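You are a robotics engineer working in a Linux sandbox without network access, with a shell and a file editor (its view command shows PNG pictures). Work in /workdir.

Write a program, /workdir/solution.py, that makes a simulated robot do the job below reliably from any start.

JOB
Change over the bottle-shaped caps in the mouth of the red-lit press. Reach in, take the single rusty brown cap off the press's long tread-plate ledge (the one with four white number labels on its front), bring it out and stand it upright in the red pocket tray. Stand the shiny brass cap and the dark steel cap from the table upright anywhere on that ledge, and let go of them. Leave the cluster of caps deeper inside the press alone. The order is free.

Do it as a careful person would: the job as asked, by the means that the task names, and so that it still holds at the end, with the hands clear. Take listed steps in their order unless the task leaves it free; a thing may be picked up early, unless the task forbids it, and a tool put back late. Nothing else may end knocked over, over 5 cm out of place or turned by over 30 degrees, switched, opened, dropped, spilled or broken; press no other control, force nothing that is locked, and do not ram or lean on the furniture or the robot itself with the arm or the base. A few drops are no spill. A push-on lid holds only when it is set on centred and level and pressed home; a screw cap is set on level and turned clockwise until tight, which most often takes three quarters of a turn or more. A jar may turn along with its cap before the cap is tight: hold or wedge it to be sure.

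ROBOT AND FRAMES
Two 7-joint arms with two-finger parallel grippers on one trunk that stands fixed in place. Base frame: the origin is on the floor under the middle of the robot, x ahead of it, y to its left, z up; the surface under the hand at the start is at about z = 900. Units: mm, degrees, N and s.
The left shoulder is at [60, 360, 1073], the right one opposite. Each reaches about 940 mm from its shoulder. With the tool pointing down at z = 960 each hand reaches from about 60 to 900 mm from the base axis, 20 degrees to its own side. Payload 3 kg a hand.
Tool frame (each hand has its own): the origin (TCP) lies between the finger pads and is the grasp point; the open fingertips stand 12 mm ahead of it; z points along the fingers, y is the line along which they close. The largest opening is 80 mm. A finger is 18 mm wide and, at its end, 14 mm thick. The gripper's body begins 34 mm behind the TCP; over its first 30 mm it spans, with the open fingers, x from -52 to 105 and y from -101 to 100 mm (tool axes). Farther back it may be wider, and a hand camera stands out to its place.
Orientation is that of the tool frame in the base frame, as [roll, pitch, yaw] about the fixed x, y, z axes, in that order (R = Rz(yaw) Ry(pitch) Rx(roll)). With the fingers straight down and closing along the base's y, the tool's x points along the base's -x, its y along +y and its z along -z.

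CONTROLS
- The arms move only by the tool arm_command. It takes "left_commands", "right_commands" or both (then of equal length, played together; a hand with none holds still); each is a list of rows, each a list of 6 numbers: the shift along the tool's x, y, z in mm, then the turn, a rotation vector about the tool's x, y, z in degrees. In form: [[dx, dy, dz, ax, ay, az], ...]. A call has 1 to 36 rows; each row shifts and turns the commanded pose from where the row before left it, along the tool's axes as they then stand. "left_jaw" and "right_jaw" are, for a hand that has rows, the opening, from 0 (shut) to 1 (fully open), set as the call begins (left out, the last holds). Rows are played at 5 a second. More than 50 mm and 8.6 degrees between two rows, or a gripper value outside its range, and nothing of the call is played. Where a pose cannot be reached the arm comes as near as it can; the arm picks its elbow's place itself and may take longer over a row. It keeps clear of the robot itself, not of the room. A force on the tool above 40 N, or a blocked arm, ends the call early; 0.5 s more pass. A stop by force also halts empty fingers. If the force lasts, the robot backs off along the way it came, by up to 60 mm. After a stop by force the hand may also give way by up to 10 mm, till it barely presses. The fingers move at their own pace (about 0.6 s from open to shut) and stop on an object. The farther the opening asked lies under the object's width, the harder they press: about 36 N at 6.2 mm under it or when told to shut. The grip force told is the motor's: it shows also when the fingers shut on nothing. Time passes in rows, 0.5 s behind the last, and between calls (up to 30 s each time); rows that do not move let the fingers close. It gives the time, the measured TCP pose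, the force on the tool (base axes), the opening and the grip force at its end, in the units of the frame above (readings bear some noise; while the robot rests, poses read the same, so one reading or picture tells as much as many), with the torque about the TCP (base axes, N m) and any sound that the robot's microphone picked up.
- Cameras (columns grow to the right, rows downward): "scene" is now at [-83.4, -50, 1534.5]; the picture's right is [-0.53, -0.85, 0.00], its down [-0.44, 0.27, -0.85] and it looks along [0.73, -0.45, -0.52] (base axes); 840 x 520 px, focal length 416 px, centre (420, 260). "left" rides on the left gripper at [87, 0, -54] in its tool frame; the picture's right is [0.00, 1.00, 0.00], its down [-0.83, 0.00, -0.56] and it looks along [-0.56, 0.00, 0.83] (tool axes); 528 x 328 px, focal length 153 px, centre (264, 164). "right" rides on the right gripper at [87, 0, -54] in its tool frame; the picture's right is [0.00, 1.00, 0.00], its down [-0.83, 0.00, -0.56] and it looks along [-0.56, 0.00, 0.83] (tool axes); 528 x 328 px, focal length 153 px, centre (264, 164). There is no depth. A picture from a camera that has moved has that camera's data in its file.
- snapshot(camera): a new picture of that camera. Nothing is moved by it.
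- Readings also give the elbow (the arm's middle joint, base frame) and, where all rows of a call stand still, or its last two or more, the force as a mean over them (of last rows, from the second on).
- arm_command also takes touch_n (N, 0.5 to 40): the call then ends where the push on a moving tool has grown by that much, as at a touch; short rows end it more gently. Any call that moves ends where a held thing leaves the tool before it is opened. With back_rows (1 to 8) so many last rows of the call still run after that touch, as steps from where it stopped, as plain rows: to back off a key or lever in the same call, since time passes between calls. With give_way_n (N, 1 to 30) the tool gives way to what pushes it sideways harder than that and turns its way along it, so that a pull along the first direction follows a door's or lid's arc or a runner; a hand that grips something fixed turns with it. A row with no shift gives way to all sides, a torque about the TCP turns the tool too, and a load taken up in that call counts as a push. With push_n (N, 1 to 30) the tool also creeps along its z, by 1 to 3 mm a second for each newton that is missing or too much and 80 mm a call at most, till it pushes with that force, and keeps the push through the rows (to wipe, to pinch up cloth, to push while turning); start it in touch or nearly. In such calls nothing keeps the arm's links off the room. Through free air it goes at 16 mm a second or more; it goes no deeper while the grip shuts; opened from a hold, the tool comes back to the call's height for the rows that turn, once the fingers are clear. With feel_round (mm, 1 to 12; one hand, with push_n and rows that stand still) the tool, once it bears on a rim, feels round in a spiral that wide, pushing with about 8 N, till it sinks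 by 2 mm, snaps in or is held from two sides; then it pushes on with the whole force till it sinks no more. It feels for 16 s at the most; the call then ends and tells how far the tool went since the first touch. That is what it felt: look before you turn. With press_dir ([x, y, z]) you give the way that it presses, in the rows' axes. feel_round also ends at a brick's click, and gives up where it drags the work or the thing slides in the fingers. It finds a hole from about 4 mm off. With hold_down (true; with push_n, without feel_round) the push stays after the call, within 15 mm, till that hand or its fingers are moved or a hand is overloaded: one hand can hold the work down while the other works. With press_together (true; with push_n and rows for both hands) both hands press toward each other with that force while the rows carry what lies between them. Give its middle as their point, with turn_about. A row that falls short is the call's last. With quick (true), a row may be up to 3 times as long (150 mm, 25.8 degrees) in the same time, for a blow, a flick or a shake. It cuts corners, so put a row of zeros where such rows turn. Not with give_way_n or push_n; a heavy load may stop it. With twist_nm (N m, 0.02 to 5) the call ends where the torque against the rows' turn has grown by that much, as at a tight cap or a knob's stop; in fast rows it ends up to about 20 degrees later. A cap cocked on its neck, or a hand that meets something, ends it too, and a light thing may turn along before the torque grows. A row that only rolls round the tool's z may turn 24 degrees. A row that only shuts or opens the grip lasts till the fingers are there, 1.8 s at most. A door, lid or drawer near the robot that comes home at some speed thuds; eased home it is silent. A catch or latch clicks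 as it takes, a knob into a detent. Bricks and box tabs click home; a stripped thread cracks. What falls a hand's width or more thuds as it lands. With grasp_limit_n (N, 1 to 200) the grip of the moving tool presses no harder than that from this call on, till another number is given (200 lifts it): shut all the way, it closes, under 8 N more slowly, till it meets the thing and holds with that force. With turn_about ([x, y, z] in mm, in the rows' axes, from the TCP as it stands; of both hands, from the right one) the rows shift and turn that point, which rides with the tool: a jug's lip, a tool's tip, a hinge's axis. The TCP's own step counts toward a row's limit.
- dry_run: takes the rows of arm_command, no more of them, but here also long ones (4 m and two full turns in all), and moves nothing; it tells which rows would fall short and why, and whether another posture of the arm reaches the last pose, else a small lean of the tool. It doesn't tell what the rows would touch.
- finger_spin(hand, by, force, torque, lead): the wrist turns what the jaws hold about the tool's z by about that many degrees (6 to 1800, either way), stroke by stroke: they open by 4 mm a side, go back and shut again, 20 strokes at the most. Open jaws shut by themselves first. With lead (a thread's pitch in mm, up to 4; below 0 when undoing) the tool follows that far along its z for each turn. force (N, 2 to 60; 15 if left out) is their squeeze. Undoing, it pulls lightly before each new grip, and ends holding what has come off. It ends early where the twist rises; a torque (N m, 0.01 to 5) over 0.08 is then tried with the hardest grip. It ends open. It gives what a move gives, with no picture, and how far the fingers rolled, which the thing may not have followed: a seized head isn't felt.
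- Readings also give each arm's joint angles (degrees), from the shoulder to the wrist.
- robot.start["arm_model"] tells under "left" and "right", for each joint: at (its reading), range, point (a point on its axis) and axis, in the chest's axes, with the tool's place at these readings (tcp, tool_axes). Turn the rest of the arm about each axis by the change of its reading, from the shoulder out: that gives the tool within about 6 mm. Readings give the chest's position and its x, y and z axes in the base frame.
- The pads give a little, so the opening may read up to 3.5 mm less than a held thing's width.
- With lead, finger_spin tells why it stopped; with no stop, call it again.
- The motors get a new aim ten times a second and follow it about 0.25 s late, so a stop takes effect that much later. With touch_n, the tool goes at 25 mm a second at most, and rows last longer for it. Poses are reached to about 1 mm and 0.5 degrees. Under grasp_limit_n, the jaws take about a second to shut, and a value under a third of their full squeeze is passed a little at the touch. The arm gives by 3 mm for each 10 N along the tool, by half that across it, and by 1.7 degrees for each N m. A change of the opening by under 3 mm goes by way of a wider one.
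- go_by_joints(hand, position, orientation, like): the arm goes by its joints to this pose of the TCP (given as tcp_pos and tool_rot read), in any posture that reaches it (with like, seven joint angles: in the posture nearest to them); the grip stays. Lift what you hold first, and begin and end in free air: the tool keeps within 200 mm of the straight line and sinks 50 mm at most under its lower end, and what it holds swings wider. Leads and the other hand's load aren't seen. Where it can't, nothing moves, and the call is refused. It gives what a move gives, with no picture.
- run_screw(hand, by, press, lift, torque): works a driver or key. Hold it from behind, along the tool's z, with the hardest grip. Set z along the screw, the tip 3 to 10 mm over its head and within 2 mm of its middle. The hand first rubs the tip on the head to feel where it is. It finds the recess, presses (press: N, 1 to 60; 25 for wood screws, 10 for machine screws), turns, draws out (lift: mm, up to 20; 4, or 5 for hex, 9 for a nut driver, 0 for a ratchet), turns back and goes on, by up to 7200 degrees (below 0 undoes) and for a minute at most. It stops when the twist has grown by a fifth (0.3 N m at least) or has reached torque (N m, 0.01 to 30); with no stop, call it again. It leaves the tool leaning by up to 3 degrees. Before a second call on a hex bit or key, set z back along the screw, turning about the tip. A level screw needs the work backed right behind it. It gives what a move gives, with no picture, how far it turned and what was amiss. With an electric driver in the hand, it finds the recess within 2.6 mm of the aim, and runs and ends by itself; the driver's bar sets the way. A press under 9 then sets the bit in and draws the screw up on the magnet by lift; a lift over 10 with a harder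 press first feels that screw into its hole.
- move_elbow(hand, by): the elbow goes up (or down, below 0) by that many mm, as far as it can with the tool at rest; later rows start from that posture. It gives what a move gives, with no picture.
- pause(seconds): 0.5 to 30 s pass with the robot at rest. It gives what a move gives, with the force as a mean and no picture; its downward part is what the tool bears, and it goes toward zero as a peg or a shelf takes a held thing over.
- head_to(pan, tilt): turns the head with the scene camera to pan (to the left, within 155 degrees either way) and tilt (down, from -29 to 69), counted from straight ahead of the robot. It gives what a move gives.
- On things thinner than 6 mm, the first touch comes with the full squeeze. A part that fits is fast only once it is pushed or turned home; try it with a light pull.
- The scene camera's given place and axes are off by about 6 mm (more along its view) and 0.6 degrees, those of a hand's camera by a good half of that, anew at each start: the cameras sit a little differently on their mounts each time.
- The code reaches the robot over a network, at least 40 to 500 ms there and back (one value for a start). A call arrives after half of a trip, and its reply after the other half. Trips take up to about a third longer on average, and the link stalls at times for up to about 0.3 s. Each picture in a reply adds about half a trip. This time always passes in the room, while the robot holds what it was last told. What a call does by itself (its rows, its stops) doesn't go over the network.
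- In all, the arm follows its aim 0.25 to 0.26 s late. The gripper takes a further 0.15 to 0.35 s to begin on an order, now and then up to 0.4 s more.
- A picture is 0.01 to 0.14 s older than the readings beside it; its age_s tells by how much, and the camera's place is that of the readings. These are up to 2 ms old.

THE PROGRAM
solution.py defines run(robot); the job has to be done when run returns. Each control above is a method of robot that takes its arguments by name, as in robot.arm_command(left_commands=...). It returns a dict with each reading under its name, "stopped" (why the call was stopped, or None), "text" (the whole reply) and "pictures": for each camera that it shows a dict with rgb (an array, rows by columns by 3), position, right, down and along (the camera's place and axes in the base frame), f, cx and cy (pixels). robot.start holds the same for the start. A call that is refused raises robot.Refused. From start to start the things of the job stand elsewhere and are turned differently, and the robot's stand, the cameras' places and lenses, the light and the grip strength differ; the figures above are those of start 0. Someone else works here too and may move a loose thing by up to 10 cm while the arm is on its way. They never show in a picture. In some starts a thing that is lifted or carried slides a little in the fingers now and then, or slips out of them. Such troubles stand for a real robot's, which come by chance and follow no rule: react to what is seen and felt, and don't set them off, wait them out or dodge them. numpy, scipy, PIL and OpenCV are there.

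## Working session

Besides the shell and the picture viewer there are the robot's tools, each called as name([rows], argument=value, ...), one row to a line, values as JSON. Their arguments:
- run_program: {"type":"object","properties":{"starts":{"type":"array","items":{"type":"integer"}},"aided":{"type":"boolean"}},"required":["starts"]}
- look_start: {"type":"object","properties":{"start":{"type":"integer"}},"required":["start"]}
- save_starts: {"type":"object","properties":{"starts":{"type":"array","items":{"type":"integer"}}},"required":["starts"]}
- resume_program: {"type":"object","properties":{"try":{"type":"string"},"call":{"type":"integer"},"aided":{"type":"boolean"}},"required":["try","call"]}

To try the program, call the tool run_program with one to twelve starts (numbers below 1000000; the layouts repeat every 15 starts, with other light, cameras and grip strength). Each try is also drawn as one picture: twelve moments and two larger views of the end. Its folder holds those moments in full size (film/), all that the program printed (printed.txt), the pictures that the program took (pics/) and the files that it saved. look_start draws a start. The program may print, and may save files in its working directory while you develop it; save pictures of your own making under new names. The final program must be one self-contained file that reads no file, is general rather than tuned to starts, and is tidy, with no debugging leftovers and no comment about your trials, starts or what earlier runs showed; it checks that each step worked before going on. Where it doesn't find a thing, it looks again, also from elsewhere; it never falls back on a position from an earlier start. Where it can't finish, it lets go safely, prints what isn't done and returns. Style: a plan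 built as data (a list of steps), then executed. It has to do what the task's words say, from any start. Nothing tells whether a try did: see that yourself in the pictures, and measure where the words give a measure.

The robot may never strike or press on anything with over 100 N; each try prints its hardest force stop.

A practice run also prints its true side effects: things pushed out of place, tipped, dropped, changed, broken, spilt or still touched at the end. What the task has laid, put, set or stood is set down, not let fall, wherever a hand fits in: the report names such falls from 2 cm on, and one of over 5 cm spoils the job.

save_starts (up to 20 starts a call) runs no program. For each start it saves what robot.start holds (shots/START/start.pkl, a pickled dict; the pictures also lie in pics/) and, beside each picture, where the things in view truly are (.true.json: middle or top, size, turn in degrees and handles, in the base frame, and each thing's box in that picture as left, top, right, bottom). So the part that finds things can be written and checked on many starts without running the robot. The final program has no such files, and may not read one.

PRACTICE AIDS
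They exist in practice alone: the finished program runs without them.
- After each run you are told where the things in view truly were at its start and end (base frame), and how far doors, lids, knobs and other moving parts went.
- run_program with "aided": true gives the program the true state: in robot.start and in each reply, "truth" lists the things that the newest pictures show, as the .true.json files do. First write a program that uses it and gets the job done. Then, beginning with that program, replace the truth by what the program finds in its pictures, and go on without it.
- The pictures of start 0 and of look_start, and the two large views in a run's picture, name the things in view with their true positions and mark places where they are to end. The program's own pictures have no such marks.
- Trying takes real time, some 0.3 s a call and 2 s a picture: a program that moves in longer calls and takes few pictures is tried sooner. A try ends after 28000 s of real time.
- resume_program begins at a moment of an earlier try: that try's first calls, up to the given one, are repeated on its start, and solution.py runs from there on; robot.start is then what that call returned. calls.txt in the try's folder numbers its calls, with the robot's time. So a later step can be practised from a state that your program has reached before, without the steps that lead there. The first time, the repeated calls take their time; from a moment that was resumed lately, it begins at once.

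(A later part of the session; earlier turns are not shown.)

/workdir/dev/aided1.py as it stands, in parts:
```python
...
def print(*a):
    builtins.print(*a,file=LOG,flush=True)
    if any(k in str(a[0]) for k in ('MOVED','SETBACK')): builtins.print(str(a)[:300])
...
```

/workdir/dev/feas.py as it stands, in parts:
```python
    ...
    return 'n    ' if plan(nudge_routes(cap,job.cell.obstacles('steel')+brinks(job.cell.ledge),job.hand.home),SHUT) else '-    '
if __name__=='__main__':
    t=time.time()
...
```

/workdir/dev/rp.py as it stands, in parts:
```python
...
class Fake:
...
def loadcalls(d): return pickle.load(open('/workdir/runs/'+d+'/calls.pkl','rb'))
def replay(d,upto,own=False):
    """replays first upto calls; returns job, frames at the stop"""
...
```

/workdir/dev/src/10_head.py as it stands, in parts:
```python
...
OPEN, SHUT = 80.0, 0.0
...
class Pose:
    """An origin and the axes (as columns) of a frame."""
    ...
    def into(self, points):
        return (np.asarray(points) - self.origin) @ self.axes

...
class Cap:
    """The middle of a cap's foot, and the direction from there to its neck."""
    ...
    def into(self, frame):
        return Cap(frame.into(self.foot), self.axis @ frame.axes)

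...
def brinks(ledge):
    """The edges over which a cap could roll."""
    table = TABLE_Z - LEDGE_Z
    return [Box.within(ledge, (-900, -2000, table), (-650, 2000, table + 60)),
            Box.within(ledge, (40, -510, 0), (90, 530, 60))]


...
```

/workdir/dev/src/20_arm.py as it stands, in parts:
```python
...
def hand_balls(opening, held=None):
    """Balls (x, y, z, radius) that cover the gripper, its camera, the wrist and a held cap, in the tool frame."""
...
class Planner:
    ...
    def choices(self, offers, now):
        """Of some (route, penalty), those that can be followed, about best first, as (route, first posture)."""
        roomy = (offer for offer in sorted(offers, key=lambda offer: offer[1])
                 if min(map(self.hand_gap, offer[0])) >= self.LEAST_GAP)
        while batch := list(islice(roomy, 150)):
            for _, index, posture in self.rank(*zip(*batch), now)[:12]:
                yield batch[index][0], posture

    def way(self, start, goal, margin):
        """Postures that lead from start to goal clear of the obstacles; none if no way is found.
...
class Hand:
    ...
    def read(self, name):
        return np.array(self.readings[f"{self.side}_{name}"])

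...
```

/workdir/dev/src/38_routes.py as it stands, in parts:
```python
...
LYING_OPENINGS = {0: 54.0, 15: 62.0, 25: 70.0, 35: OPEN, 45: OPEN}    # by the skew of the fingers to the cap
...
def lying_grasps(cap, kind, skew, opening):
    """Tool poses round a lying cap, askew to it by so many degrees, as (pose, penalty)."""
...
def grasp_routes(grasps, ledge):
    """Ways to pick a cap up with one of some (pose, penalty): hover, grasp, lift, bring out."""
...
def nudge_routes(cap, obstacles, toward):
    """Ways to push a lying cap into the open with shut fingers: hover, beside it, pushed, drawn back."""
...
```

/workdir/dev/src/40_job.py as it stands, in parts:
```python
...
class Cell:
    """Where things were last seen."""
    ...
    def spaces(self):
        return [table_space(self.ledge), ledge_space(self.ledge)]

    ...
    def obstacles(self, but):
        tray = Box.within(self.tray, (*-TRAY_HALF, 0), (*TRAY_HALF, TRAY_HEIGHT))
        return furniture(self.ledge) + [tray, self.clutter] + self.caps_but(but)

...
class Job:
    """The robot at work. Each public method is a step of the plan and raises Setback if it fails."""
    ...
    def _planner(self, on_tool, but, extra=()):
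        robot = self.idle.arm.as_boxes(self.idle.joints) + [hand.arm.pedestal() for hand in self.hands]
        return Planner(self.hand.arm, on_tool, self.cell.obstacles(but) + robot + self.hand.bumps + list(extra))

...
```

run_program(starts=[131,141,152,154,144,147,121,122,165,157,158,159], aided=true)

```text
start 131: the program ran to its end; ended at 254 s after 127 calls; force stops 0; side effects: none; picture: runs/021_start131/film.png
truly, at the start (base frame, mm): rusty cap middle [912.0, -269.0, 1205.0], turned 47.0 degrees; pocket tray middle [282.0, -280.0, 915.0], turned -90.0 degrees; brass master cap middle [278.0, -72.0, 939.0], turned -82.0 degrees; tread plate ledge top [905.0, 50.0, 1166.0], turned -90.0 degrees; stock steel cap middle [302.0, 102.0, 939.0], turned 37.0 degrees
truly, at the end (base frame, mm): rusty cap middle [316.0, -344.0, 945.0], turned -108.0 degrees; pocket tray middle [282.0, -280.0, 915.0], turned -90.0 degrees; brass master cap middle [882.0, -348.0, 1205.0], turned -36.0 degrees; tread plate ledge top [905.0, 50.0, 1166.0], turned -90.0 degrees; stock steel cap middle [879.0, -196.0, 1205.0], turned -93.0 degrees; right start button middle [535.0, -205.0, 962.0], slid to -0.0 (shut 0.0, open 4.0); pocket tray middle [480.0, -410.0, 915.0], turned -93.0 degrees; gauge plunger middle [295.0, -690.0, 1152.0], slid to -0.0 (shut 0.0, open 32.0); scouring sponge middle [462.0, -60.0, 916.0]
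truly, parts that move: gauge plunger slides from 0 (shut) to 32 (open) mm: -0 at the start, -0 to -0 on the way, -0 at the end; right start button slides from 0 (shut) to 4 (open) mm: -0 at the start, -0 to -0 on the way, -0 at the end; right pin carriage slides from 0 (shut) to 485 (open) mm: 215 at the start, 215 to 215 on the way, 215 at the end; parts scale tare button slides from 0 (shut) to 2 (open) mm: -0 at the start, -0 to -0 on the way, -0 at the end; left start button slides from 0 (shut) to 4 (open) mm: -0 at the start, -0 to -0 on the way, -0 at the end
stand the brass cap on the ledge: the cap slid down to its neck, and was set back
All three caps stand in their places.
cpu 26 clock 253.6

start 141: the program ran to its end; ended at 860 s after 404 calls; force stops 0; side effects: cap rusty tipped; picture: runs/021_start141/film.png
truly, at the start (base frame, mm): rusty cap middle [905.0, 313.0, 1205.0], turned -112.0 degrees; pocket tray middle [316.0, 320.0, 915.0], turned -90.0 degrees; brass master cap middle [298.0, 488.0, 939.0], turned 33.0 degrees; tread plate ledge top [905.0, 650.0, 1166.0], turned -90.0 degrees; stock steel cap middle [339.0, 584.0, 939.0], turned -177.0 degrees; breaker box door middle [587.0, -722.0, 1102.0], turned to 0.0 degrees (shut 0.0, open 115.0); wash pan middle [515.0, -350.0, 948.0], turned -90.0 degrees; right start button middle [535.0, 395.0, 962.0], slid to -0.0 (shut 0.0, open 4.0); scouring sponge middle [496.0, 540.0, 916.0]
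truly, at the end (base frame, mm): rusty cap middle [884.0, 197.0, 1184.0], turned -85.0 degrees; pocket tray middle [316.0, 320.0, 915.0], turned -90.0 degrees; brass master cap middle [883.0, 627.0, 1205.0], turned 49.0 degrees; tread plate ledge top [905.0, 650.0, 1166.0], turned -90.0 degrees; stock steel cap middle [884.0, 400.0, 1205.0], turned 62.0 degrees; right start button middle [535.0, 395.0, 962.0], slid to -0.0 (shut 0.0, open 4.0); scouring sponge middle [496.0, 540.0, 916.0]; pocket tray middle [514.0, 190.0, 915.0], turned -93.0 degrees
truly, parts that move: breaker box door turns from 0 (shut) to 115 (open) degrees: 0 at the start, 0 to 0 on the way, 0 at the end; right start button slides from 0 (shut) to 4 (open) mm: -0 at the start, -0 to -0 on the way, -0 at the end; gauge plunger slides from 0 (shut) to 32 (open) mm: -0 at the start, -0 to -0 on the way, -0 at the end; parts scale tare button slides from 0 (shut) to 2 (open) mm: -0 at the start, -0 to -0 on the way, -0 at the end; right pin carriage slides from 0 (shut) to 485 (open) mm: 215 at the start, 215 to 215 on the way, 215 at the end; right press ram slides from 0 (shut) to 92 (open) mm: 0.1 at the start, 0.1 to 0.1 on the way, 0.1 at the end; left start button slides from 0 (shut) to 4 (open) mm: -0 at the start, -0 to -0 on the way, -0 at the end
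stand the rusty cap in the tray: the fingers are empty
stand the rusty cap in the tray: the arm finds no way there
stand the rusty cap in the tray: the arm finds no way there
stand the rusty cap in the tray: the arm finds no way there
stand the rusty cap in the tray: the arm finds no way there
stand the rusty cap in the tray: the arm finds no way there
stand the steel cap on the ledge: the fingers are empty
stand the steel cap on the ledge: the fingers are empty
stand the steel cap on the ledge: the fingers are empty
stand the brass cap on the ledge: the fingers are empty
stand the brass cap on the ledge: the cap slid down to its neck, and was set back
stand the brass cap on the ledge: the fingers are empty
stand the brass cap on the ledge: the fingers are empty
check the rusty cap: the arm finds no way there
check the rusty cap: the arm finds no way there
check the rusty cap: the arm finds no way there
Not done: the rusty cap is not known to stand in the tray
cpu 128 clock 859.5

start 152: the program ran to its end; ended at 315 s after 163 calls; force stops 0; side effects: none; picture: runs/021_start152/film.png
truly, at the start (base frame, mm): rusty cap middle [817.0, -343.0, 1205.0], turned -140.0 degrees; pocket tray middle [252.0, -330.0, 915.0], turned -90.0 degrees; brass master cap middle [268.0, -116.0, 939.0], turned 3.0 degrees; tread plate ledge top [855.0, 0.0, 1166.0], turned -90.0 degrees; stock steel cap middle [288.0, 16.0, 939.0], turned 164.0 degrees
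truly, at the end (base frame, mm): rusty cap middle [282.0, -392.0, 945.0], turned 36.0 degrees; pocket tray middle [252.0, -330.0, 915.0], turned -90.0 degrees; brass master cap middle [834.0, -100.0, 1205.0], turned 76.0 degrees; tread plate ledge top [855.0, 0.0, 1166.0], turned -90.0 degrees; stock steel cap middle [835.0, -248.0, 1205.0], turned -43.0 degrees; right start button middle [485.0, -255.0, 962.0], slid to -0.0 (shut 0.0, open 4.0); pocket tray middle [450.0, -460.0, 915.0], turned -93.0 degrees; scouring sponge middle [432.0, -110.0, 916.0]
truly, parts that move: right start button slides from 0 (shut) to 4 (open) mm: -0 at the start, -0 to -0 on the way, -0 at the end; parts scale tare button slides from 0 (shut) to 2 (open) mm: -0 at the start, -0 to -0 on the way, -0 at the end; right pin carriage slides from 0 (shut) to 485 (open) mm: 215 at the start, 215 to 215 on the way, 215 at the end; left start button slides from 0 (shut) to 4 (open) mm: -0 at the start, -0 to -0 on the way, -0 at the end; inner right press ram slides from 0 (shut) to 92 (open) mm: 0.1 at the start, 0.1 to 0.1 on the way, 0.1 at the end
stand the steel cap on the ledge: the fingers are empty
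stand the brass cap on the ledge: the cap slid down to its neck, and was set back
All three caps stand in their places.
cpu 37 clock 315.2

start 154: the program ran to its end; ended at 280 s after 160 calls; force stops 0; side effects: none; picture: runs/021_start154/film.png
truly, at the start (base frame, mm): rusty cap middle [895.0, -418.0, 1205.0], turned -116.0 degrees; pocket tray middle [287.0, -430.0, 915.0], turned -90.0 degrees; brass master cap middle [283.0, -273.0, 939.0], turned -45.0 degrees; tread plate ledge top [855.0, -100.0, 1166.0], turned -90.0 degrees; stock steel cap middle [320.0, -11.0, 939.0], turned -152.0 degrees; right start button middle [485.0, -355.0, 962.0], slid to -0.0 (shut 0.0, open 4.0)
truly, at the end (base frame, mm): rusty cap middle [318.0, -493.0, 945.0], turned 87.0 degrees; pocket tray middle [287.0, -430.0, 915.0], turned -90.0 degrees; brass master cap middle [834.0, -148.0, 1205.0], turned 66.0 degrees; tread plate ledge top [855.0, -100.0, 1166.0], turned -90.0 degrees; stock steel cap middle [831.0, -299.0, 1205.0], turned 61.0 degrees; right start button middle [485.0, -355.0, 962.0], slid to -0.0 (shut 0.0, open 4.0); scouring sponge middle [467.0, -210.0, 916.0]; pocket tray middle [485.0, -560.0, 915.0], turned -93.0 degrees
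truly, parts that move: right start button slides from 0 (shut) to 4 (open) mm: -0 at the start, -0 to -0 on the way, -0 at the end; gauge plunger slides from 0 (shut) to 32 (open) mm: -0 at the start, -0 to -0 on the way, -0 at the end; parts scale tare button slides from 0 (shut) to 2 (open) mm: -0 at the start, -0 to -0 on the way, -0 at the end; right pin carriage slides from 0 (shut) to 485 (open) mm: 215 at the start, 215 to 215 on the way, 215 at the end; right press ram slides from 0 (shut) to 92 (open) mm: 0.1 at the start, 0.1 to 0.1 on the way, 0.1 at the end; left start button slides from 0 (shut) to 4 (open) mm: -0 at the start, -0 to -0 on the way, -0 at the end; inner right press ram slides from 0 (shut) to 92 (open) mm: 0.1 at the start, 0.1 to 0.1 on the way, 0.1 at the end
stand the steel cap on the ledge: the fingers are empty
All three caps stand in their places.
cpu 40 clock 280.3

start 144: the program ran to its end; ended at 393 s after 225 calls; force stops 0; side effects: none; picture: runs/021_start144/film.png
truly, at the start (base frame, mm): rusty cap middle [868.0, -413.0, 1205.0], turned 13.0 degrees; pocket tray middle [338.0, -424.0, 915.0], turned 65.0 degrees; brass master cap middle [342.0, -233.0, 939.0], turned -124.0 degrees; tread plate ledge top [855.0, -100.0, 1166.0], turned -90.0 degrees; stock steel cap middle [360.0, -116.0, 939.0], turned -139.0 degrees
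truly, at the end (base frame, mm): rusty cap middle [339.0, -494.0, 945.0], turned 68.0 degrees; pocket tray middle [338.0, -424.0, 915.0], turned 65.0 degrees; brass master cap middle [838.0, -201.0, 1205.0], turned -35.0 degrees; tread plate ledge top [855.0, -100.0, 1166.0], turned -90.0 degrees; stock steel cap middle [834.0, -351.0, 1205.0], turned -72.0 degrees; right start button middle [485.0, -355.0, 962.0], slid to -0.0 (shut 0.0, open 4.0); scouring sponge middle [526.0, -211.0, 916.0]; pocket tray middle [549.0, -560.0, 915.0], turned -93.0 degrees
truly, parts that move: right start button slides from 0 (shut) to 4 (open) mm: -0 at the start, -0 to -0 on the way, -0 at the end; gauge plunger slides from 0 (shut) to 32 (open) mm: -0 at the start, -0 to -0 on the way, -0 at the end; parts scale tare button slides from 0 (shut) to 2 (open) mm: -0 at the start, -0 to -0 on the way, -0 at the end; right pin carriage slides from 0 (shut) to 485 (open) mm: 215 at the start, 215 to 215 on the way, 215 at the end; right press ram slides from 0 (shut) to 92 (open) mm: 0.1 at the start, 0.1 to 0.1 on the way, 0.1 at the end; left start button slides from 0 (shut) to 4 (open) mm: -0 at the start, -0 to -0 on the way, -0 at the end; inner right press ram slides from 0 (shut) to 92 (open) mm: 0.1 at the start, 0.1 to 0.1 on the way, 0.1 at the end
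stand the rusty cap in the tray: the fingers are empty
stand the rusty cap in the tray: the fingers are empty
stand the rusty cap in the tray: the cap slid in the fingers
stand the steel cap on the ledge: the cap slid down to its neck, and was set back
stand the brass cap on the ledge: the cap slid down to its neck, and was set back
All three caps stand in their places.
cpu 52 clock 392.9

start 147: the program ran to its end; ended at 807 s after 395 calls; force stops 0; side effects: none; picture: runs/021_start147/film.png
truly, at the start (base frame, mm): rusty cap middle [879.0, -421.0, 1205.0], turned -102.0 degrees; pocket tray middle [377.0, -430.0, 915.0], turned -90.0 degrees; brass master cap middle [347.0, -255.0, 939.0], turned -112.0 degrees; tread plate ledge top [855.0, -100.0, 1166.0], turned -90.0 degrees; stock steel cap middle [406.0, -75.0, 939.0], turned 64.0 degrees; right start button middle [485.0, -355.0, 962.0], slid to -0.0 (shut 0.0, open 4.0); left start button middle [485.0, 155.0, 962.0], slid to -0.0 (shut 0.0, open 4.0)
truly, at the end (base frame, mm): rusty cap middle [375.0, -143.0, 939.0], turned -24.0 degrees; pocket tray middle [383.0, -409.0, 915.0], turned -64.0 degrees; brass master cap middle [838.0, -197.0, 1205.0], turned -110.0 degrees; tread plate ledge top [855.0, -100.0, 1166.0], turned -90.0 degrees; stock steel cap middle [834.0, -351.0, 1205.0], turned 144.0 degrees; right start button middle [485.0, -355.0, 962.0], slid to -0.0 (shut 0.0, open 4.0); scouring sponge middle [557.0, -210.0, 916.0]; pocket tray middle [575.0, -560.0, 915.0], turned -93.0 degrees
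truly, parts that move: right start button slides from 0 (shut) to 4 (open) mm: -0 at the start, -0 to -0 on the way, -0 at the end; left start button slides from 0 (shut) to 4 (open) mm: -0 at the start, -0 to -0 on the way, -0 at the end; parts scale tare button slides from 0 (shut) to 2 (open) mm: -0 at the start, -0 to -0 on the way, -0 at the end; right pin carriage slides from 0 (shut) to 485 (open) mm: 215 at the start, 215 to 215 on the way, 215 at the end; right press ram slides from 0 (shut) to 92 (open) mm: 0.1 at the start, 0.1 to 0.1 on the way, 0.1 at the end; inner right press ram slides from 0 (shut) to 92 (open) mm: 0.1 at the start, 0.1 to 0.1 on the way, 0.1 at the end
stand the rusty cap in the tray: the tray is not where it was
stand the rusty cap in the tray: the tray is not where it was
stand the rusty cap in the tray: the tray is not where it was
stand the rusty cap in the tray: the tray is not where it was
stand the rusty cap in the tray: the tray is not where it was
stand the brass cap on the ledge: the fingers are empty
check the rusty cap: the fingers are empty
check the rusty cap: the fingers are empty
check the rusty cap: the tray has been moved
check the rusty cap: the cap slid down to its neck, and was set back
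check the rusty cap: the cap slid down to its neck, and was set back
check the rusty cap: the tray is not where it was
check the rusty cap: the tray is not where it was
Not done: the rusty cap is not known to stand in the tray
cpu 92 clock 806.6

start 121: the program ran to its end; ended at 324 s after 186 calls; force stops 0; side effects: none; picture: runs/021_start121/film.png
truly, at the start (base frame, mm): rusty cap middle [892.0, -364.0, 1205.0], turned -46.0 degrees; pocket tray middle [317.0, -380.0, 915.0], turned -90.0 degrees; brass master cap middle [322.0, -202.0, 939.0], turned 148.0 degrees; tread plate ledge top [905.0, -50.0, 1166.0], turned -90.0 degrees; stock steel cap middle [347.0, 22.0, 939.0], turned 49.0 degrees; right start button middle [535.0, -305.0, 962.0], slid to -0.0 (shut 0.0, open 4.0)
truly, at the end (base frame, mm): rusty cap middle [348.0, -441.0, 945.0], turned -180.0 degrees; pocket tray middle [317.0, -380.0, 915.0], turned -90.0 degrees; brass master cap middle [883.0, -122.0, 1205.0], turned 162.0 degrees; tread plate ledge top [905.0, -50.0, 1166.0], turned -90.0 degrees; stock steel cap middle [884.0, -301.0, 1205.0], turned -91.0 degrees; right start button middle [535.0, -305.0, 962.0], slid to -0.0 (shut 0.0, open 4.0); pocket tray middle [515.0, -510.0, 915.0], turned -93.0 degrees; scouring sponge middle [497.0, -160.0, 916.0]
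truly, parts that move: right start button slides from 0 (shut) to 4 (open) mm: -0 at the start, -0 to -0 on the way, -0 at the end; gauge plunger slides from 0 (shut) to 32 (open) mm: -0 at the start, -0 to -0 on the way, -0 at the end; parts scale tare button slides from 0 (shut) to 2 (open) mm: -0 at the start, -0 to -0 on the way, -0 at the end; right pin carriage slides from 0 (shut) to 485 (open) mm: 215 at the start, 215 to 215 on the way, 215 at the end; left start button slides from 0 (shut) to 4 (open) mm: -0 at the start, -0 to -0 on the way, -0 at the end
stand the brass cap on the ledge: the fingers are empty
stand the brass cap on the ledge: the fingers are empty
stand the brass cap on the ledge: the fingers are empty
All three caps stand in their places.
cpu 38 clock 324.1

start 122: the program ran to its end; ended at 504 s after 298 calls; force stops 0; side effects: none; picture: runs/021_start122/film.png
truly, at the start (base frame, mm): rusty cap middle [817.0, -343.0, 1205.0], turned -140.0 degrees; pocket tray middle [252.0, -330.0, 915.0], turned -90.0 degrees; brass master cap middle [268.0, -116.0, 939.0], turned 3.0 degrees; tread plate ledge top [855.0, 0.0, 1166.0], turned -90.0 degrees; stock steel cap middle [288.0, 16.0, 939.0], turned 164.0 degrees; right start button middle [485.0, -255.0, 962.0], slid to -0.0 (shut 0.0, open 4.0)
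truly, at the end (base frame, mm): rusty cap middle [283.0, -393.0, 945.0], turned 39.0 degrees; pocket tray middle [252.0, -330.0, 915.0], turned -90.0 degrees; brass master cap middle [834.0, -97.0, 1205.0], turned -52.0 degrees; tread plate ledge top [855.0, 0.0, 1166.0], turned -90.0 degrees; stock steel cap middle [835.0, -249.0, 1205.0], turned -59.0 degrees; right start button middle [485.0, -255.0, 962.0], slid to -0.0 (shut 0.0, open 4.0); pocket tray middle [450.0, -460.0, 915.0], turned -93.0 degrees; scouring sponge middle [432.0, -110.0, 916.0]
truly, parts that move: right start button slides from 0 (shut) to 4 (open) mm: -0 at the start, -0 to -0 on the way, -0 at the end; gauge plunger slides from 0 (shut) to 32 (open) mm: -0 at the start, -0 to -0 on the way, -0 at the end; parts scale tare button slides from 0 (shut) to 2 (open) mm: -0 at the start, -0 to -0 on the way, -0 at the end; right pin carriage slides from 0 (shut) to 485 (open) mm: 215 at the start, 215 to 215 on the way, 215 at the end; left start button slides from 0 (shut) to 4 (open) mm: -0 at the start, -0 to -0 on the way, -0 at the end; inner right press ram slides from 0 (shut) to 92 (open) mm: 0.1 at the start, 0.1 to 0.1 on the way, 0.1 at the end
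stand the steel cap on the ledge: the fingers are empty
stand the steel cap on the ledge: the fingers are empty
stand the brass cap on the ledge: the fingers are empty
stand the brass cap on the ledge: the fingers are empty
stand the brass cap on the ledge: the fingers are empty
stand the brass cap on the ledge: the fingers are empty
stand the brass cap on the ledge: the fingers are empty
All three caps stand in their places.
cpu 76 clock 504.1

start 165: the program ran to its end; ended at 285 s after 151 calls; force stops 0; side effects: none; picture: runs/021_start165/film.png
truly, at the start (base frame, mm): rusty cap middle [953.0, -471.0, 1205.0], turned -89.0 degrees; pocket tray middle [415.0, -480.0, 915.0], turned -90.0 degrees; brass master cap middle [376.0, -324.0, 939.0], turned 42.0 degrees; tread plate ledge top [905.0, -150.0, 1166.0], turned -90.0 degrees; stock steel cap middle [418.0, -185.0, 939.0], turned 136.0 degrees
truly, at the end (base frame, mm): rusty cap middle [447.0, -543.0, 945.0], turned 79.0 degrees; pocket tray middle [415.0, -480.0, 915.0], turned -90.0 degrees; brass master cap middle [883.0, -225.0, 1205.0], turned 138.0 degrees; tread plate ledge top [905.0, -150.0, 1166.0], turned -90.0 degrees; stock steel cap middle [882.0, -376.0, 1205.0], turned -72.0 degrees; right start button middle [535.0, -405.0, 962.0], slid to -0.0 (shut 0.0, open 4.0); scouring sponge middle [595.0, -260.0, 916.0]; pocket tray middle [613.0, -610.0, 915.0], turned -93.0 degrees
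truly, parts that move: right start button slides from 0 (shut) to 4 (open) mm: -0 at the start, -0 to -0 on the way, -0 at the end; gauge plunger slides from 0 (shut) to 32 (open) mm: -0 at the start, -0 to -0 on the way, -0 at the end; parts scale tare button slides from 0 (shut) to 2 (open) mm: -0 at the start, -0 to -0 on the way, -0 at the end; right pin carriage slides from 0 (shut) to 485 (open) mm: 215 at the start, 215 to 215 on the way, 215 at the end; right press ram slides from 0 (shut) to 92 (open) mm: 0.1 at the start, 0.1 to 0.1 on the way, 0.1 at the end; inner right press ram slides from 0 (shut) to 92 (open) mm: 0.1 at the start, 0.1 to 0.1 on the way, 0.1 at the end; left start button slides from 0 (shut) to 4 (open) mm: -0 at the start, -0 to -0 on the way, -0 at the end
stand the brass cap on the ledge: the cap slid down to its neck, and was set back
stand the brass cap on the ledge: the cap slid down to its neck, and was set back
All three caps stand in their places.
cpu 34 clock 284.5

start 157: the program ran to its end; ended at 1069 s after 684 calls; force stops 0; side effects: cap rusty tipped; cap rusty was dropped, not set down; rusty cap was let fall 21 cm into its place; picture: runs/021_start157/film.png
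truly, at the start (base frame, mm): rusty cap middle [872.0, -483.0, 1205.0], turned -59.0 degrees; pocket tray middle [289.0, -480.0, 915.0], turned -90.0 degrees; brass master cap middle [290.0, -297.0, 939.0], turned 167.0 degrees; tread plate ledge top [855.0, -150.0, 1166.0], turned -90.0 degrees; stock steel cap middle [321.0, 18.0, 939.0], turned 143.0 degrees; right start button middle [485.0, -405.0, 962.0], slid to -0.0 (shut 0.0, open 4.0)
truly, at the end (base frame, mm): pocket tray middle [289.0, -480.0, 915.0], turned -90.0 degrees; brass master cap middle [835.0, -198.0, 1205.0], turned 61.0 degrees; tread plate ledge top [855.0, -150.0, 1166.0], turned -90.0 degrees; stock steel cap middle [834.0, -349.0, 1205.0], turned 153.0 degrees; right start button middle [485.0, -405.0, 962.0], slid to -0.0 (shut 0.0, open 4.0); scouring sponge middle [468.0, -276.0, 916.0]; pocket tray middle [487.0, -610.0, 915.0], turned -93.0 degrees
truly, parts that move: right start button slides from 0 (shut) to 4 (open) mm: -0 at the start, -0 to -0 on the way, -0 at the end; gauge plunger slides from 0 (shut) to 32 (open) mm: -0 at the start, -0 to -0 on the way, -0 at the end; parts scale tare button slides from 0 (shut) to 2 (open) mm: -0 at the start, -0 to -0 on the way, -0 at the end; right pin carriage slides from 0 (shut) to 485 (open) mm: 215 at the start, 215 to 215 on the way, 215 at the end; right press ram slides from 0 (shut) to 92 (open) mm: 0.1 at the start, 0.1 to 0.1 on the way, 0.1 at the end; left start button slides from 0 (shut) to 4 (open) mm: -0 at the start, -0 to -0 on the way, -0 at the end; left pin carriage slides from 0 (shut) to 485 (open) mm: 0 at the start, 0 to 0 on the way, 0 at the end; ring lift switch turns from 0 (shut) to 60 (open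) degrees: 0 at the start, 0 to 0 on the way, 0 at the end
stand the rusty cap in the tray: the fingers are empty
stand the rusty cap in the tray: it is nowhere to be seen
stand the rusty cap in the tray: it is nowhere to be seen
stand the rusty cap in the tray: it is nowhere to be seen
stand the rusty cap in the tray: it is nowhere to be seen
stand the rusty cap in the tray: it is nowhere to be seen
stand the brass cap on the ledge: the fingers are empty
stand the brass cap on the ledge: the fingers are empty
stand the brass cap on the ledge: the fingers are empty
stand the brass cap on the ledge: the fingers are empty
stand the brass cap on the ledge: the fingers are empty
stand the brass cap on the ledge: the fingers are empty
check the rusty cap: it is nowhere to be seen
check the rusty cap: it is nowhere to be seen
check the rusty cap: it is nowhere to be seen
Not done: the rusty cap is not known to stand in the tray
cpu 96 clock 1069.4

start 158: the program ran to its end; ended at 298 s after 181 calls; force stops 0; side effects: none; picture: runs/021_start158/film.png
truly, at the start (base frame, mm): rusty cap middle [917.0, -368.0, 1205.0], turned -128.0 degrees; pocket tray middle [296.0, -380.0, 915.0], turned -90.0 degrees; brass master cap middle [292.0, -161.0, 939.0], turned -10.0 degrees; tread plate ledge top [905.0, -50.0, 1166.0], turned -90.0 degrees; stock steel cap middle [329.0, 158.0, 939.0], turned -79.0 degrees
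truly, at the end (base frame, mm): rusty cap middle [328.0, -442.0, 945.0], turned -174.0 degrees; pocket tray middle [296.0, -380.0, 915.0], turned -90.0 degrees; brass master cap middle [884.0, -147.0, 1205.0], turned 74.0 degrees; tread plate ledge top [905.0, -50.0, 1166.0], turned -90.0 degrees; stock steel cap middle [883.0, -301.0, 1205.0], turned -71.0 degrees; right start button middle [535.0, -305.0, 962.0], slid to -0.0 (shut 0.0, open 4.0); pocket tray middle [494.0, -510.0, 915.0], turned -93.0 degrees; scouring sponge middle [476.0, -160.0, 916.0]
truly, parts that move: gauge plunger slides from 0 (shut) to 32 (open) mm: -0 at the start, -0 to -0 on the way, -0 at the end; right start button slides from 0 (shut) to 4 (open) mm: -0 at the start, -0 to -0 on the way, -0 at the end; parts scale tare button slides from 0 (shut) to 2 (open) mm: -0 at the start, -0 to -0 on the way, -0 at the end; right pin carriage slides from 0 (shut) to 485 (open) mm: 215 at the start, 215 to 215 on the way, 215 at the end; right press ram slides from 0 (shut) to 92 (open) mm: 0.1 at the start, 0.1 to 0.1 on the way, 0.1 at the end; left start button slides from 0 (shut) to 4 (open) mm: -0 at the start, -0 to -0 on the way, -0 at the end; inner right press ram slides from 0 (shut) to 92 (open) mm: 0.1 at the start, 0.1 to 0.1 on the way, 0.1 at the end
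stand the rusty cap in the tray: the fingers are empty
stand the brass cap on the ledge: the fingers are empty
All three caps stand in their places.
cpu 39 clock 297.5

start 159: the program ran to its end; ended at 180 s after 105 calls; force stops 0; side effects: none; picture: runs/021_start159/film.png
truly, at the start (base frame, mm): rusty cap middle [868.0, -413.0, 1205.0], turned 13.0 degrees; pocket tray middle [338.0, -424.0, 915.0], turned 65.0 degrees; brass master cap middle [342.0, -233.0, 939.0], turned -124.0 degrees; tread plate ledge top [855.0, -100.0, 1166.0], turned -90.0 degrees; stock steel cap middle [360.0, -116.0, 939.0], turned -139.0 degrees
truly, at the end (base frame, mm): rusty cap middle [340.0, -496.0, 945.0], turned -116.0 degrees; pocket tray middle [338.0, -424.0, 915.0], turned 65.0 degrees; brass master cap middle [833.0, -197.0, 1205.0], turned 35.0 degrees; tread plate ledge top [855.0, -100.0, 1166.0], turned -90.0 degrees; stock steel cap middle [832.0, -347.0, 1205.0], turned -70.0 degrees; right start button middle [485.0, -355.0, 962.0], slid to -0.0 (shut 0.0, open 4.0); scouring sponge middle [531.0, -210.0, 916.0]; pocket tray middle [549.0, -560.0, 915.0], turned -93.0 degrees
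truly, parts that move: right start button slides from 0 (shut) to 4 (open) mm: -0 at the start, -0 to -0 on the way, -0 at the end; gauge plunger slides from 0 (shut) to 32 (open) mm: -0 at the start, -0 to -0 on the way, -0 at the end; parts scale tare button slides from 0 (shut) to 2 (open) mm: -0 at the start, -0 to -0 on the way, -0 at the end; right pin carriage slides from 0 (shut) to 485 (open) mm: 215 at the start, 215 to 215 on the way, 215 at the end; right press ram slides from 0 (shut) to 92 (open) mm: 0.1 at the start, 0.1 to 0.1 on the way, 0.1 at the end; left start button slides from 0 (shut) to 4 (open) mm: -0 at the start, -0 to -0 on the way, -0 at the end
All three caps stand in their places.
cpu 22 clock 180.1
```

```bash
cd /workdir/dev; cat lg.py pics.py; for r in 021_start141 021_start147 021_start157; do echo == $r; python drops.py $r; done
```

```text
import sys,pickle,numpy as np
d=sys.argv[1]; a=int(sys.argv[2]); b=int(sys.argv[3]); want=sys.argv[4] if len(sys.argv)>4 else ''
start,calls=pickle.load(open('/workdir/runs/'+d+'/calls.pkl','rb'))
for n,(name,kw,o,st) in enumerate(calls,1):
    if not a<=n<=b or name=='pause': continue
    st=[x.strip('_') for x in st if x not in('play','run','_run','carry_out','<genexpr>','<module>','swing','_go','_look','move_cap','_look_from','_put','_put_on_level')][:3]
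    if o=='refused': print(n,'REFUSED',st); continue
    side=kw.get('hand') or kw.get('camera') or ('left' if 'left_commands' in kw else 'right')
    if name=='snapshot':
        T=[(t['name'][:5],[int(x) for x in t['centre']],t.get('tilt'),t.get('yaw')) for t in o.get('truth',[]) if t['name'] in('rusty cap','brass master cap','stock steel cap') and want in t['name'] and not (t['centre'][0]>1000 and t['centre'][2]<1100)]
        print(n,'SNAP','<'.join(st),*T if want else '')
    else: print(n,name[:3],'<'.join(st),[int(x) for x in o.get(side+'_tcp_pos',[])],o.get(side+'_grip_width',''),(o.get('stopped') or '')[:20])
exec(open('/workdir/dev/rp.py').read())
ims=[]; S=None
for a in sys.argv[1:]:
    if '_' in a: S={n:e for n,_,e in snaps(a)}; continue
    n=min(k for k in S if k>=int(a))
    im=np.array(list(S[n]['pictures'].values())[0]['rgb'])[...,:3].copy(); cv2.putText(im,str(n),(3,14),0,0.5,(0,255,255),1); ims.append(im)
mont(ims,2 if len(ims)<=4 else 3,'/tmp/a.png',1 if len(ims)<=4 else 0.85)
== 021_start141
021_start141
  28 rusty tilt 0 mid [-4. -0.  3.] tooltilt 45 w 36.1 -> [slid@30 [ 63.  90. 155.] tilt 90] LOST 4.6s arm at ledge+ [-157. -338.   87.]
       landed at ledge+ [ -21. -453.] z 1184.0 tilt 90 yaw -85.0
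  98 stock tilt 0 mid [-4. -0.  4.] tooltilt 45 w 36.6 -> [slid@104 [-117.  -50.   68.] tilt 90] LOST 14.0s go_ at ledge+ [-159. -250. -112.]
       landed at ledge+ [-195. -199.] z 918.0 tilt 90 yaw -80.0
  126 stock tilt 90 mid [8. 0. 1.] tooltilt 0 w 36.7 -> [slid@127 [ 5. -2. 42.] tilt 90] LOST 2.4s arm at ledge+ [-188. -198. -206.]
       landed at ledge+ [-200. -202.] z 918.0 tilt 90 yaw -78.0
  147 stock tilt 90 mid [ 6. -1.  2.] tooltilt 0 w 36.5 -> [slid@157 [1. 3. 2.] tilt 90] released 23s z 922
  176 stock tilt 90 mid [-14.  -0.  10.] tooltilt 16 w 36.9 -> [slid@181 [142.  31.  63.] tilt 90] LOST 10.8s go_ at ledge+ [-337.   63. -130.]
       landed at ledge+ [-329.  157.] z 918.0 tilt 90 yaw 24.0
  203 stock tilt 90 mid [4. 0. 8.] tooltilt 48 w 36.8 -> released 29s z 1214
  227 brass tilt 0 mid [-4. -0.  4.] tooltilt 45 w 35.3 -> [slid@233 [ -82. -103.   79.] tilt 0] LOST 13.1s go_ at ledge+ [-184.  -70. -109.]
       landed at ledge+ [-261.    3.] z 939.0 tilt 0 yaw -123.0
  253 brass tilt 0 mid [-5. -1.  3.] tooltilt 45 w 36.8 -> [slid@254 [-29.   1.  29.] tilt 3] released 6s z 986
  275 brass tilt 0 mid [-5.  0.  3.] tooltilt 45 w 35.8 -> [slid@282 [-63.  21. 118.] tilt 90] LOST 15.7s go_ at ledge+ [-166.  -88. -112.]
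       landed at ledge+ [-132.  -98.] z 918.0 tilt 90 yaw 44.0
  301 brass tilt 90 mid [-17.   0.   9.] tooltilt 24 w 36.8 -> released 22s z 920
  330 brass tilt 90 mid [-10.   0.   2.] tooltilt 12 w 36.6 -> [slid@336 [-46.  14. 115.] tilt 85] LOST 13.1s go_ at ledge+ [-433.   50. -140.]
       landed at ledge+ [-483.  -15.] z 918.0 tilt 90 yaw -76.0
  355 brass tilt 90 mid [-10.   0.   7.] tooltilt 28 w 36.6 -> released 28s z 1217
== 021_start147
021_start147
  27 rusty tilt 0 mid [-4. -0.  4.] tooltilt 45 w 36.9 -> [slid@72 [-9.  0. 62.] tilt 90] LOST 82.5s arm at ledge+ [-280.   79. -192.]
       landed at ledge+ [-254.   53.] z 918.0 tilt 90 yaw -140.0
  83 stock tilt 0 mid [-3. -0.  4.] tooltilt 45 w 35.1 -> released 30s z 1210
  107 brass tilt 0 mid [-4.  0.  4.] tooltilt 45 w 36.3 -> [slid@116 [-228.    4.  202.] tilt 90] LOST 18.7s arm at ledge+ [-163.  -98.   62.]
       landed at ledge+ [-177. -108.] z 918.0 tilt 90 yaw -160.0
  138 brass tilt 90 mid [15. -1.  2.] tooltilt 4 w 36.3 -> [slid@148 [-1.  3.  2.] tilt 90] released 22s z 921
  162 brass tilt 90 mid [ 3. -0.  7.] tooltilt 48 w 36.6 -> released 22s z 920
  186 brass tilt 90 mid [ 6. -0.  7.] tooltilt 48 w 36.7 -> released 29s z 1214
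  222 rusty tilt 90 mid [-5.  0.  2.] tooltilt 28 w 36.8 -> released 26s z 947
  244 rusty tilt 0 mid [-3.  0.  5.] tooltilt 45 w 34.9 -> [slid@245 [ -6. -35.  78.] tilt 90] LOST 1.9s arm at ledge+ [-481.  -81. -181.]
       landed at ledge+ [-505. -134.] z 918.0 tilt 90 yaw -62.0
  263 rusty tilt 90 mid [15. -0.  3.] tooltilt 8 w 36.7 -> [slid@265 [-131.   -5.  123.] tilt 90] LOST 4.5s arm at ledge+ [-478. -118. -107.]
       landed at ledge+ [-389.  -78.] z 918.0 tilt 90 yaw -73.0
  285 rusty tilt 90 mid [-6. -0.  4.] tooltilt 28 w 36.8 -> [slid@293 [-4.  0.  0.] tilt 3] released 31s z 950
  310 rusty tilt 0 mid [-4.  0.  4.] tooltilt 45 w 36.8 -> [slid@311 [-30.  -3.  26.] tilt 4] released 6s z 984
  332 rusty tilt 0 mid [-4. -0.  5.] tooltilt 45 w 36.7 -> [slid@333 [-29.  -5.  29.] tilt 7] released 6s z 988
  354 rusty tilt 0 mid [-4. -0.  5.] tooltilt 45 w 36.3 -> [slid@373 [ 2. -0.  3.] tilt 0] released 56s z 946
== 021_start157
021_start157
  26 rusty tilt 0 mid [-5.  0.  3.] tooltilt 45 w 35.7 -> LOST 2.4s arm at ledge+ [  18. -333.   87.]
  316 stock tilt 0 mid [-5. -0.  4.] tooltilt 45 w 36.5 -> released 24s z 1211
  340 brass tilt 0 mid [-4. -0.  4.] tooltilt 45 w 36.4 -> [slid@342 [ -62. -119.  125.] tilt 90] LOST 3.5s arm at ledge+ [-518.  -95. -110.]
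       landed at ledge+ [-460. -210.] z 918.0 tilt 90 yaw -133.0
  361 brass tilt 90 mid [-17.   0.  -2.] tooltilt 20 w 36.7 -> [slid@367 [-52. -22. 127.] tilt 100] LOST 10.6s go_ at ledge+ [-498.   41. -100.]
       landed at ledge+ [-487.   18.] z 918.0 tilt 90 yaw 93.0
  385 brass tilt 90 mid [-9.  0.  5.] tooltilt 28 w 36.7 -> [slid@391 [-134.   64.   24.] tilt 90] LOST 11.1s go_ at ledge+ [-158.  -48. -108.]
       landed at ledge+ [-231.  -71.] z 918.0 tilt 90 yaw 89.0
  410 brass tilt 90 mid [3. 0. 8.] tooltilt 48 w 37.0 -> [slid@412 [-131.  -65.    9.] tilt 90] LOST 4.1s arm at ledge+ [-312.  -69. -142.]
       landed at ledge+ [-385.   -4.] z 918.0 tilt 90 yaw 25.0
  431 brass tilt 90 mid [-6. -0.  8.] tooltilt 12 w 36.8 -> released 19s z 924
  456 brass tilt 90 mid [ 6. -0.  9.] tooltilt 48 w 36.9 -> [slid@457 [-23.   1.  38.] tilt 90] LOST 2.1s arm at ledge+ [-468.   43. -205.]
       landed at ledge+ [-492.   44.] z 918.0 tilt 90 yaw 90.0
  477 brass tilt 90 mid [ 6. -0.  7.] tooltilt 48 w 36.8 -> [slid@478 [-26.  -6.  34.] tilt 90] LOST 2.0s arm at ledge+ [-484.   47. -206.]
       landed at ledge+ [-501.   41.] z 918.0 tilt 90 yaw 92.0
  498 brass tilt 90 mid [5. 0. 7.] tooltilt 48 w 36.7 -> released 24s z 1213
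```

```bash
cd /workdir/dev; python lg.py 021_start141 18 50 rusty | cut -c1-200
```

```text
18 go_ go_by_joints<survey<measure_ledge [705, 361, 1316] 79.9 
20 SNAP survey<measure_ledge ('rusty', [905, 313, 1205], 0, -112.0)
21 go_ go_by_joints<go_to_grasp<pick [832, 326, 1291] 79.9 
23 SNAP pick ('rusty', [905, 313, 1205], 0, -112.0)
24 arm glide<close_on_standing<pick [906, 313, 1213] 79.9 
26 SNAP close_on_standing<pick ('rusty', [905, 313, 1205], 0, -112.0)
27 arm glide<close_on_standing<pick [905, 312, 1210] 79.9 
28 arm set_jaw<grip<close_on_standing [905, 312, 1210] 36.1 
29 arm glide<pick [906, 313, 1251] 36.1 
30 arm glide<pick [748, 312, 1252] 0.1 stopped in row 9 (le
31 arm glide<recover [746, 312, 1252] 0.1 
32 arm set_jaw<recover [746, 312, 1252] 79.8 
33 go_ go_by_joints<survey<search [781, 320, 1321] 79.8 
35 SNAP survey<search<locate ('rusty', [884, 197, 1184], 90, -85.0)
36 go_ go_by_joints<inspect<search [784, 195, 1282] 79.8 
38 SNAP inspect<search<locate ('rusty', [884, 197, 1184], 90, -85.0)
39 go_ go_by_joints<inspect<search [792, 229, 1285] 79.8 
40 go_ go_by_joints<inspect<search [802, 263, 1249] 79.8 
41 go_ go_by_joints<inspect<search [819, 306, 1243] 79.8 
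43 SNAP inspect<search<locate ('rusty', [884, 197, 1184], 90, -85.0)
44 arm glide<recover [818, 307, 1242] 79.8 
45 arm set_jaw<recover [818, 307, 1242] 79.8 
46 go_ go_by_joints<inspect<locate [815, 256, 1260] 79.8 
47 go_ go_by_joints<inspect<locate [814, 228, 1277] 79.8 
48 go_ go_by_joints<inspect<locate [816, 221, 1305] 79.8 
50 SNAP inspect<locate ('rusty', [884, 197, 1184], 90, -85.0)
```

```bash
cd /workdir/dev; cat > t54.py <<'P'
exec(open('/workdir/dev/rp.py').read())
def port(d,upto):
    old,fr=replay(d,upto,own=True)
    start,calls=loadcalls(d)
    job=Job(Fake(start,calls,0))
    if old.hand.side=='right': job.hand,job.idle=job.hands[1],job.hands[0]
    job.main=job.hand
    for h,o in zip(job.hands,old.hands): h.readings=o.readings; h.lens=o.lens
    job.cell=Cell(Pose(old.cell.tray.origin,old.cell.tray.axes),Pose(old.cell.ledge.origin,old.cell.ledge.axes))
    job.cell.clutter.taken,job.cell.clutter.nearest,job.cell.clutter.grid=old.cell.clutter.taken,old.cell.clutter.nearest,old.cell.clutter.grid
    job.cell.caps={k:Cap(c.foot,c.axis) for k,c in old.cell.caps.items()}; job.kind=old.kind
    job.held=old.held and Cap(old.held.foot,old.held.axis)
    return job
def plan(job,offers,opening=OPEN,verbose=False):
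    pl=job._planner(hand_balls(opening),job.kind); tr=job._planner(hand_balls(OPEN,job.held),job.kind if job.held else None,job.cell.spaces())
    if verbose: print(len(offers),'offers',sum(min(map(pl.hand_gap,o[0]))>=3 for o in offers),'roomy')
    for n,(route,q) in enumerate(islice(pl.choices(offers,job.hand.joints),24)):
        if tr.way(job.hand.joints,q,15): return route
        if verbose: print('no way',n)
if __name__=='__main__' and sys.argv[0]=='t54.py':
    job=port('021_start141',43+1)
    cap=job.cell.caps['rusty']; print(cap,job.cell.ledge.into(cap.middle))
    for skew,opening in LYING_OPENINGS.items():
        print(skew,plan(job,grasp_routes(lying_grasps(cap,'rusty',skew,opening),job.cell.ledge),opening,True))
    print(plan(job,nudge_routes(cap,job.cell.obstacles('rusty')+brinks(job.cell.ledge),job.hand.home),SHUT,True))
P
python t54.py
```

```text
stand the rusty cap in the tray: the fingers are empty
stand the rusty cap in the tray: the arm finds no way there
Cap(foot=array([ 843.87,  192.73, 1184.2 ]), axis=array([1.  , 0.09, 0.  ])) [ -23.7  -454.41   18.2 ]
273 offers 0 roomy
0 None
130 offers 0 roomy
15 None
136 offers 0 roomy
25 None
148 offers 0 roomy
35 None
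2 offers 0 roomy
45 None
18 offers 0 roomy
None
```

```bash
cd /workdir/dev; python lg.py 021_start147 26 74 rusty | cut -c1-160; python lg.py 021_start157 24 36 rusty | cut -c1-160; python pics.py 021_start147 30 34 38 021_start157 24 31 35
```

```text
26 arm glide<close_on_standing<pick [879, -421, 1210] 79.9 
27 arm set_jaw<grip<close_on_standing [879, -421, 1210] 36.9 
28 arm glide<pick [878, -420, 1252] 36.9 
29 arm glide<pick [696, -420, 1056] 36.9 
31 SNAP check_hold<pick ('rusty', [696, -420, 1051], 0, -102.0)
32 go_ go_by_joints<hover<put_in_tray [587, -473, 1101] 36.9 
33 go_ go_by_joints<hover<put_in_tray [407, -456, 1061] 36.9 
35 SNAP check_hold<hover<put_in_tray ('rusty', [408, -456, 1056], 0, 118.0)
36 arm glide<hover<put_in_tray [345, -491, 989] 36.9 
38 SNAP check_hold<put_in_tray ('rusty', [346, -491, 984], 0, 118.0)
39 go_ go_by_joints<hover<put_in_tray [406, -457, 1061] 36.9 
41 SNAP check_hold<hover<put_in_tray ('rusty', [407, -458, 1056], 0, 118.0)
42 arm glide<hover<put_in_tray [346, -493, 993] 36.9 
44 SNAP check_hold<put_in_tray ('rusty', [347, -493, 988], 0, 118.0)
45 go_ go_by_joints<hover<put_in_tray [406, -458, 1061] 36.9 
47 SNAP check_hold<hover<put_in_tray ('rusty', [407, -458, 1055], 0, 118.0)
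48 arm glide<hover<put_in_tray [342, -493, 992] 36.9 
50 SNAP check_hold<put_in_tray ('rusty', [343, -493, 987], 0, 118.0)
51 go_ go_by_joints<hover<put_in_tray [405, -457, 1061] 36.9 
53 SNAP check_hold<hover<put_in_tray ('rusty', [406, -458, 1056], 0, 118.0)
54 arm glide<hover<put_in_tray [343, -491, 992] 36.9 
56 SNAP check_hold<put_in_tray ('rusty', [344, -491, 987], 0, 118.0)
57 go_ go_by_joints<hover<put_in_tray [406, -458, 1061] 36.9 
59 SNAP check_hold<hover<put_in_tray ('rusty', [407, -458, 1056], 0, 118.0)
60 arm glide<hover<put_in_tray [348, -491, 994] 36.9 
62 SNAP check_hold<put_in_tray ('rusty', [348, -491, 989], 0, 118.0)
63 arm glide<put_in_tray [344, -493, 994] 36.9 
64 arm creep<touch_down<put_in_tray [343, -495, 950] 36.9 stopped in row 23 (r
66 SNAP put_in_tray ('rusty', [343, -494, 945], 0, 118.0)
67 go_ go_by_joints<hover<put_on_table [447, -419, 1055] 36.9 
68 go_ go_by_joints<hover<put_on_table [523, 28, 1054] 36.9 
70 SNAP check_hold<hover<put_on_table ('rusty', [524, 29, 1050], 0, -137.0)
71 arm glide<hover<put_on_table [575, -20, 986] 36.9 
72 arm creep<touch_down<put_on_table [574, -20, 973] 0.0 stopped in row 8 (ri
73 arm creep<give_up [574, -21, 950] 0.0 stopped in row 14 (r
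74 arm glide<recover<give_up [525, 30, 1054] 0.0 
24 SNAP close_on_standing<pick ('rusty', [872, -483, 1205], 0, -59.0)
25 arm glide<close_on_standing<pick [873, -482, 1211] 80.1 
26 arm set_jaw<grip<close_on_standing [873, -483, 1211] 35.7 
27 arm glide<pick [872, -482, 1252] 0.0 stopped in row 5 (ri
28 arm glide<recover [806, -443, 1292] 0.0 
29 arm set_jaw<recover [806, -443, 1292] 79.9 
30 go_ go_by_joints<survey<search [734, -459, 1321] 79.9 
32 SNAP survey<search<locate
33 go_ go_by_joints<survey<search [731, -197, 1321] 79.9 
35 SNAP survey<search<locate
36 go_ go_by_joints<survey<search [698, -231, 1235] 79.9 
```

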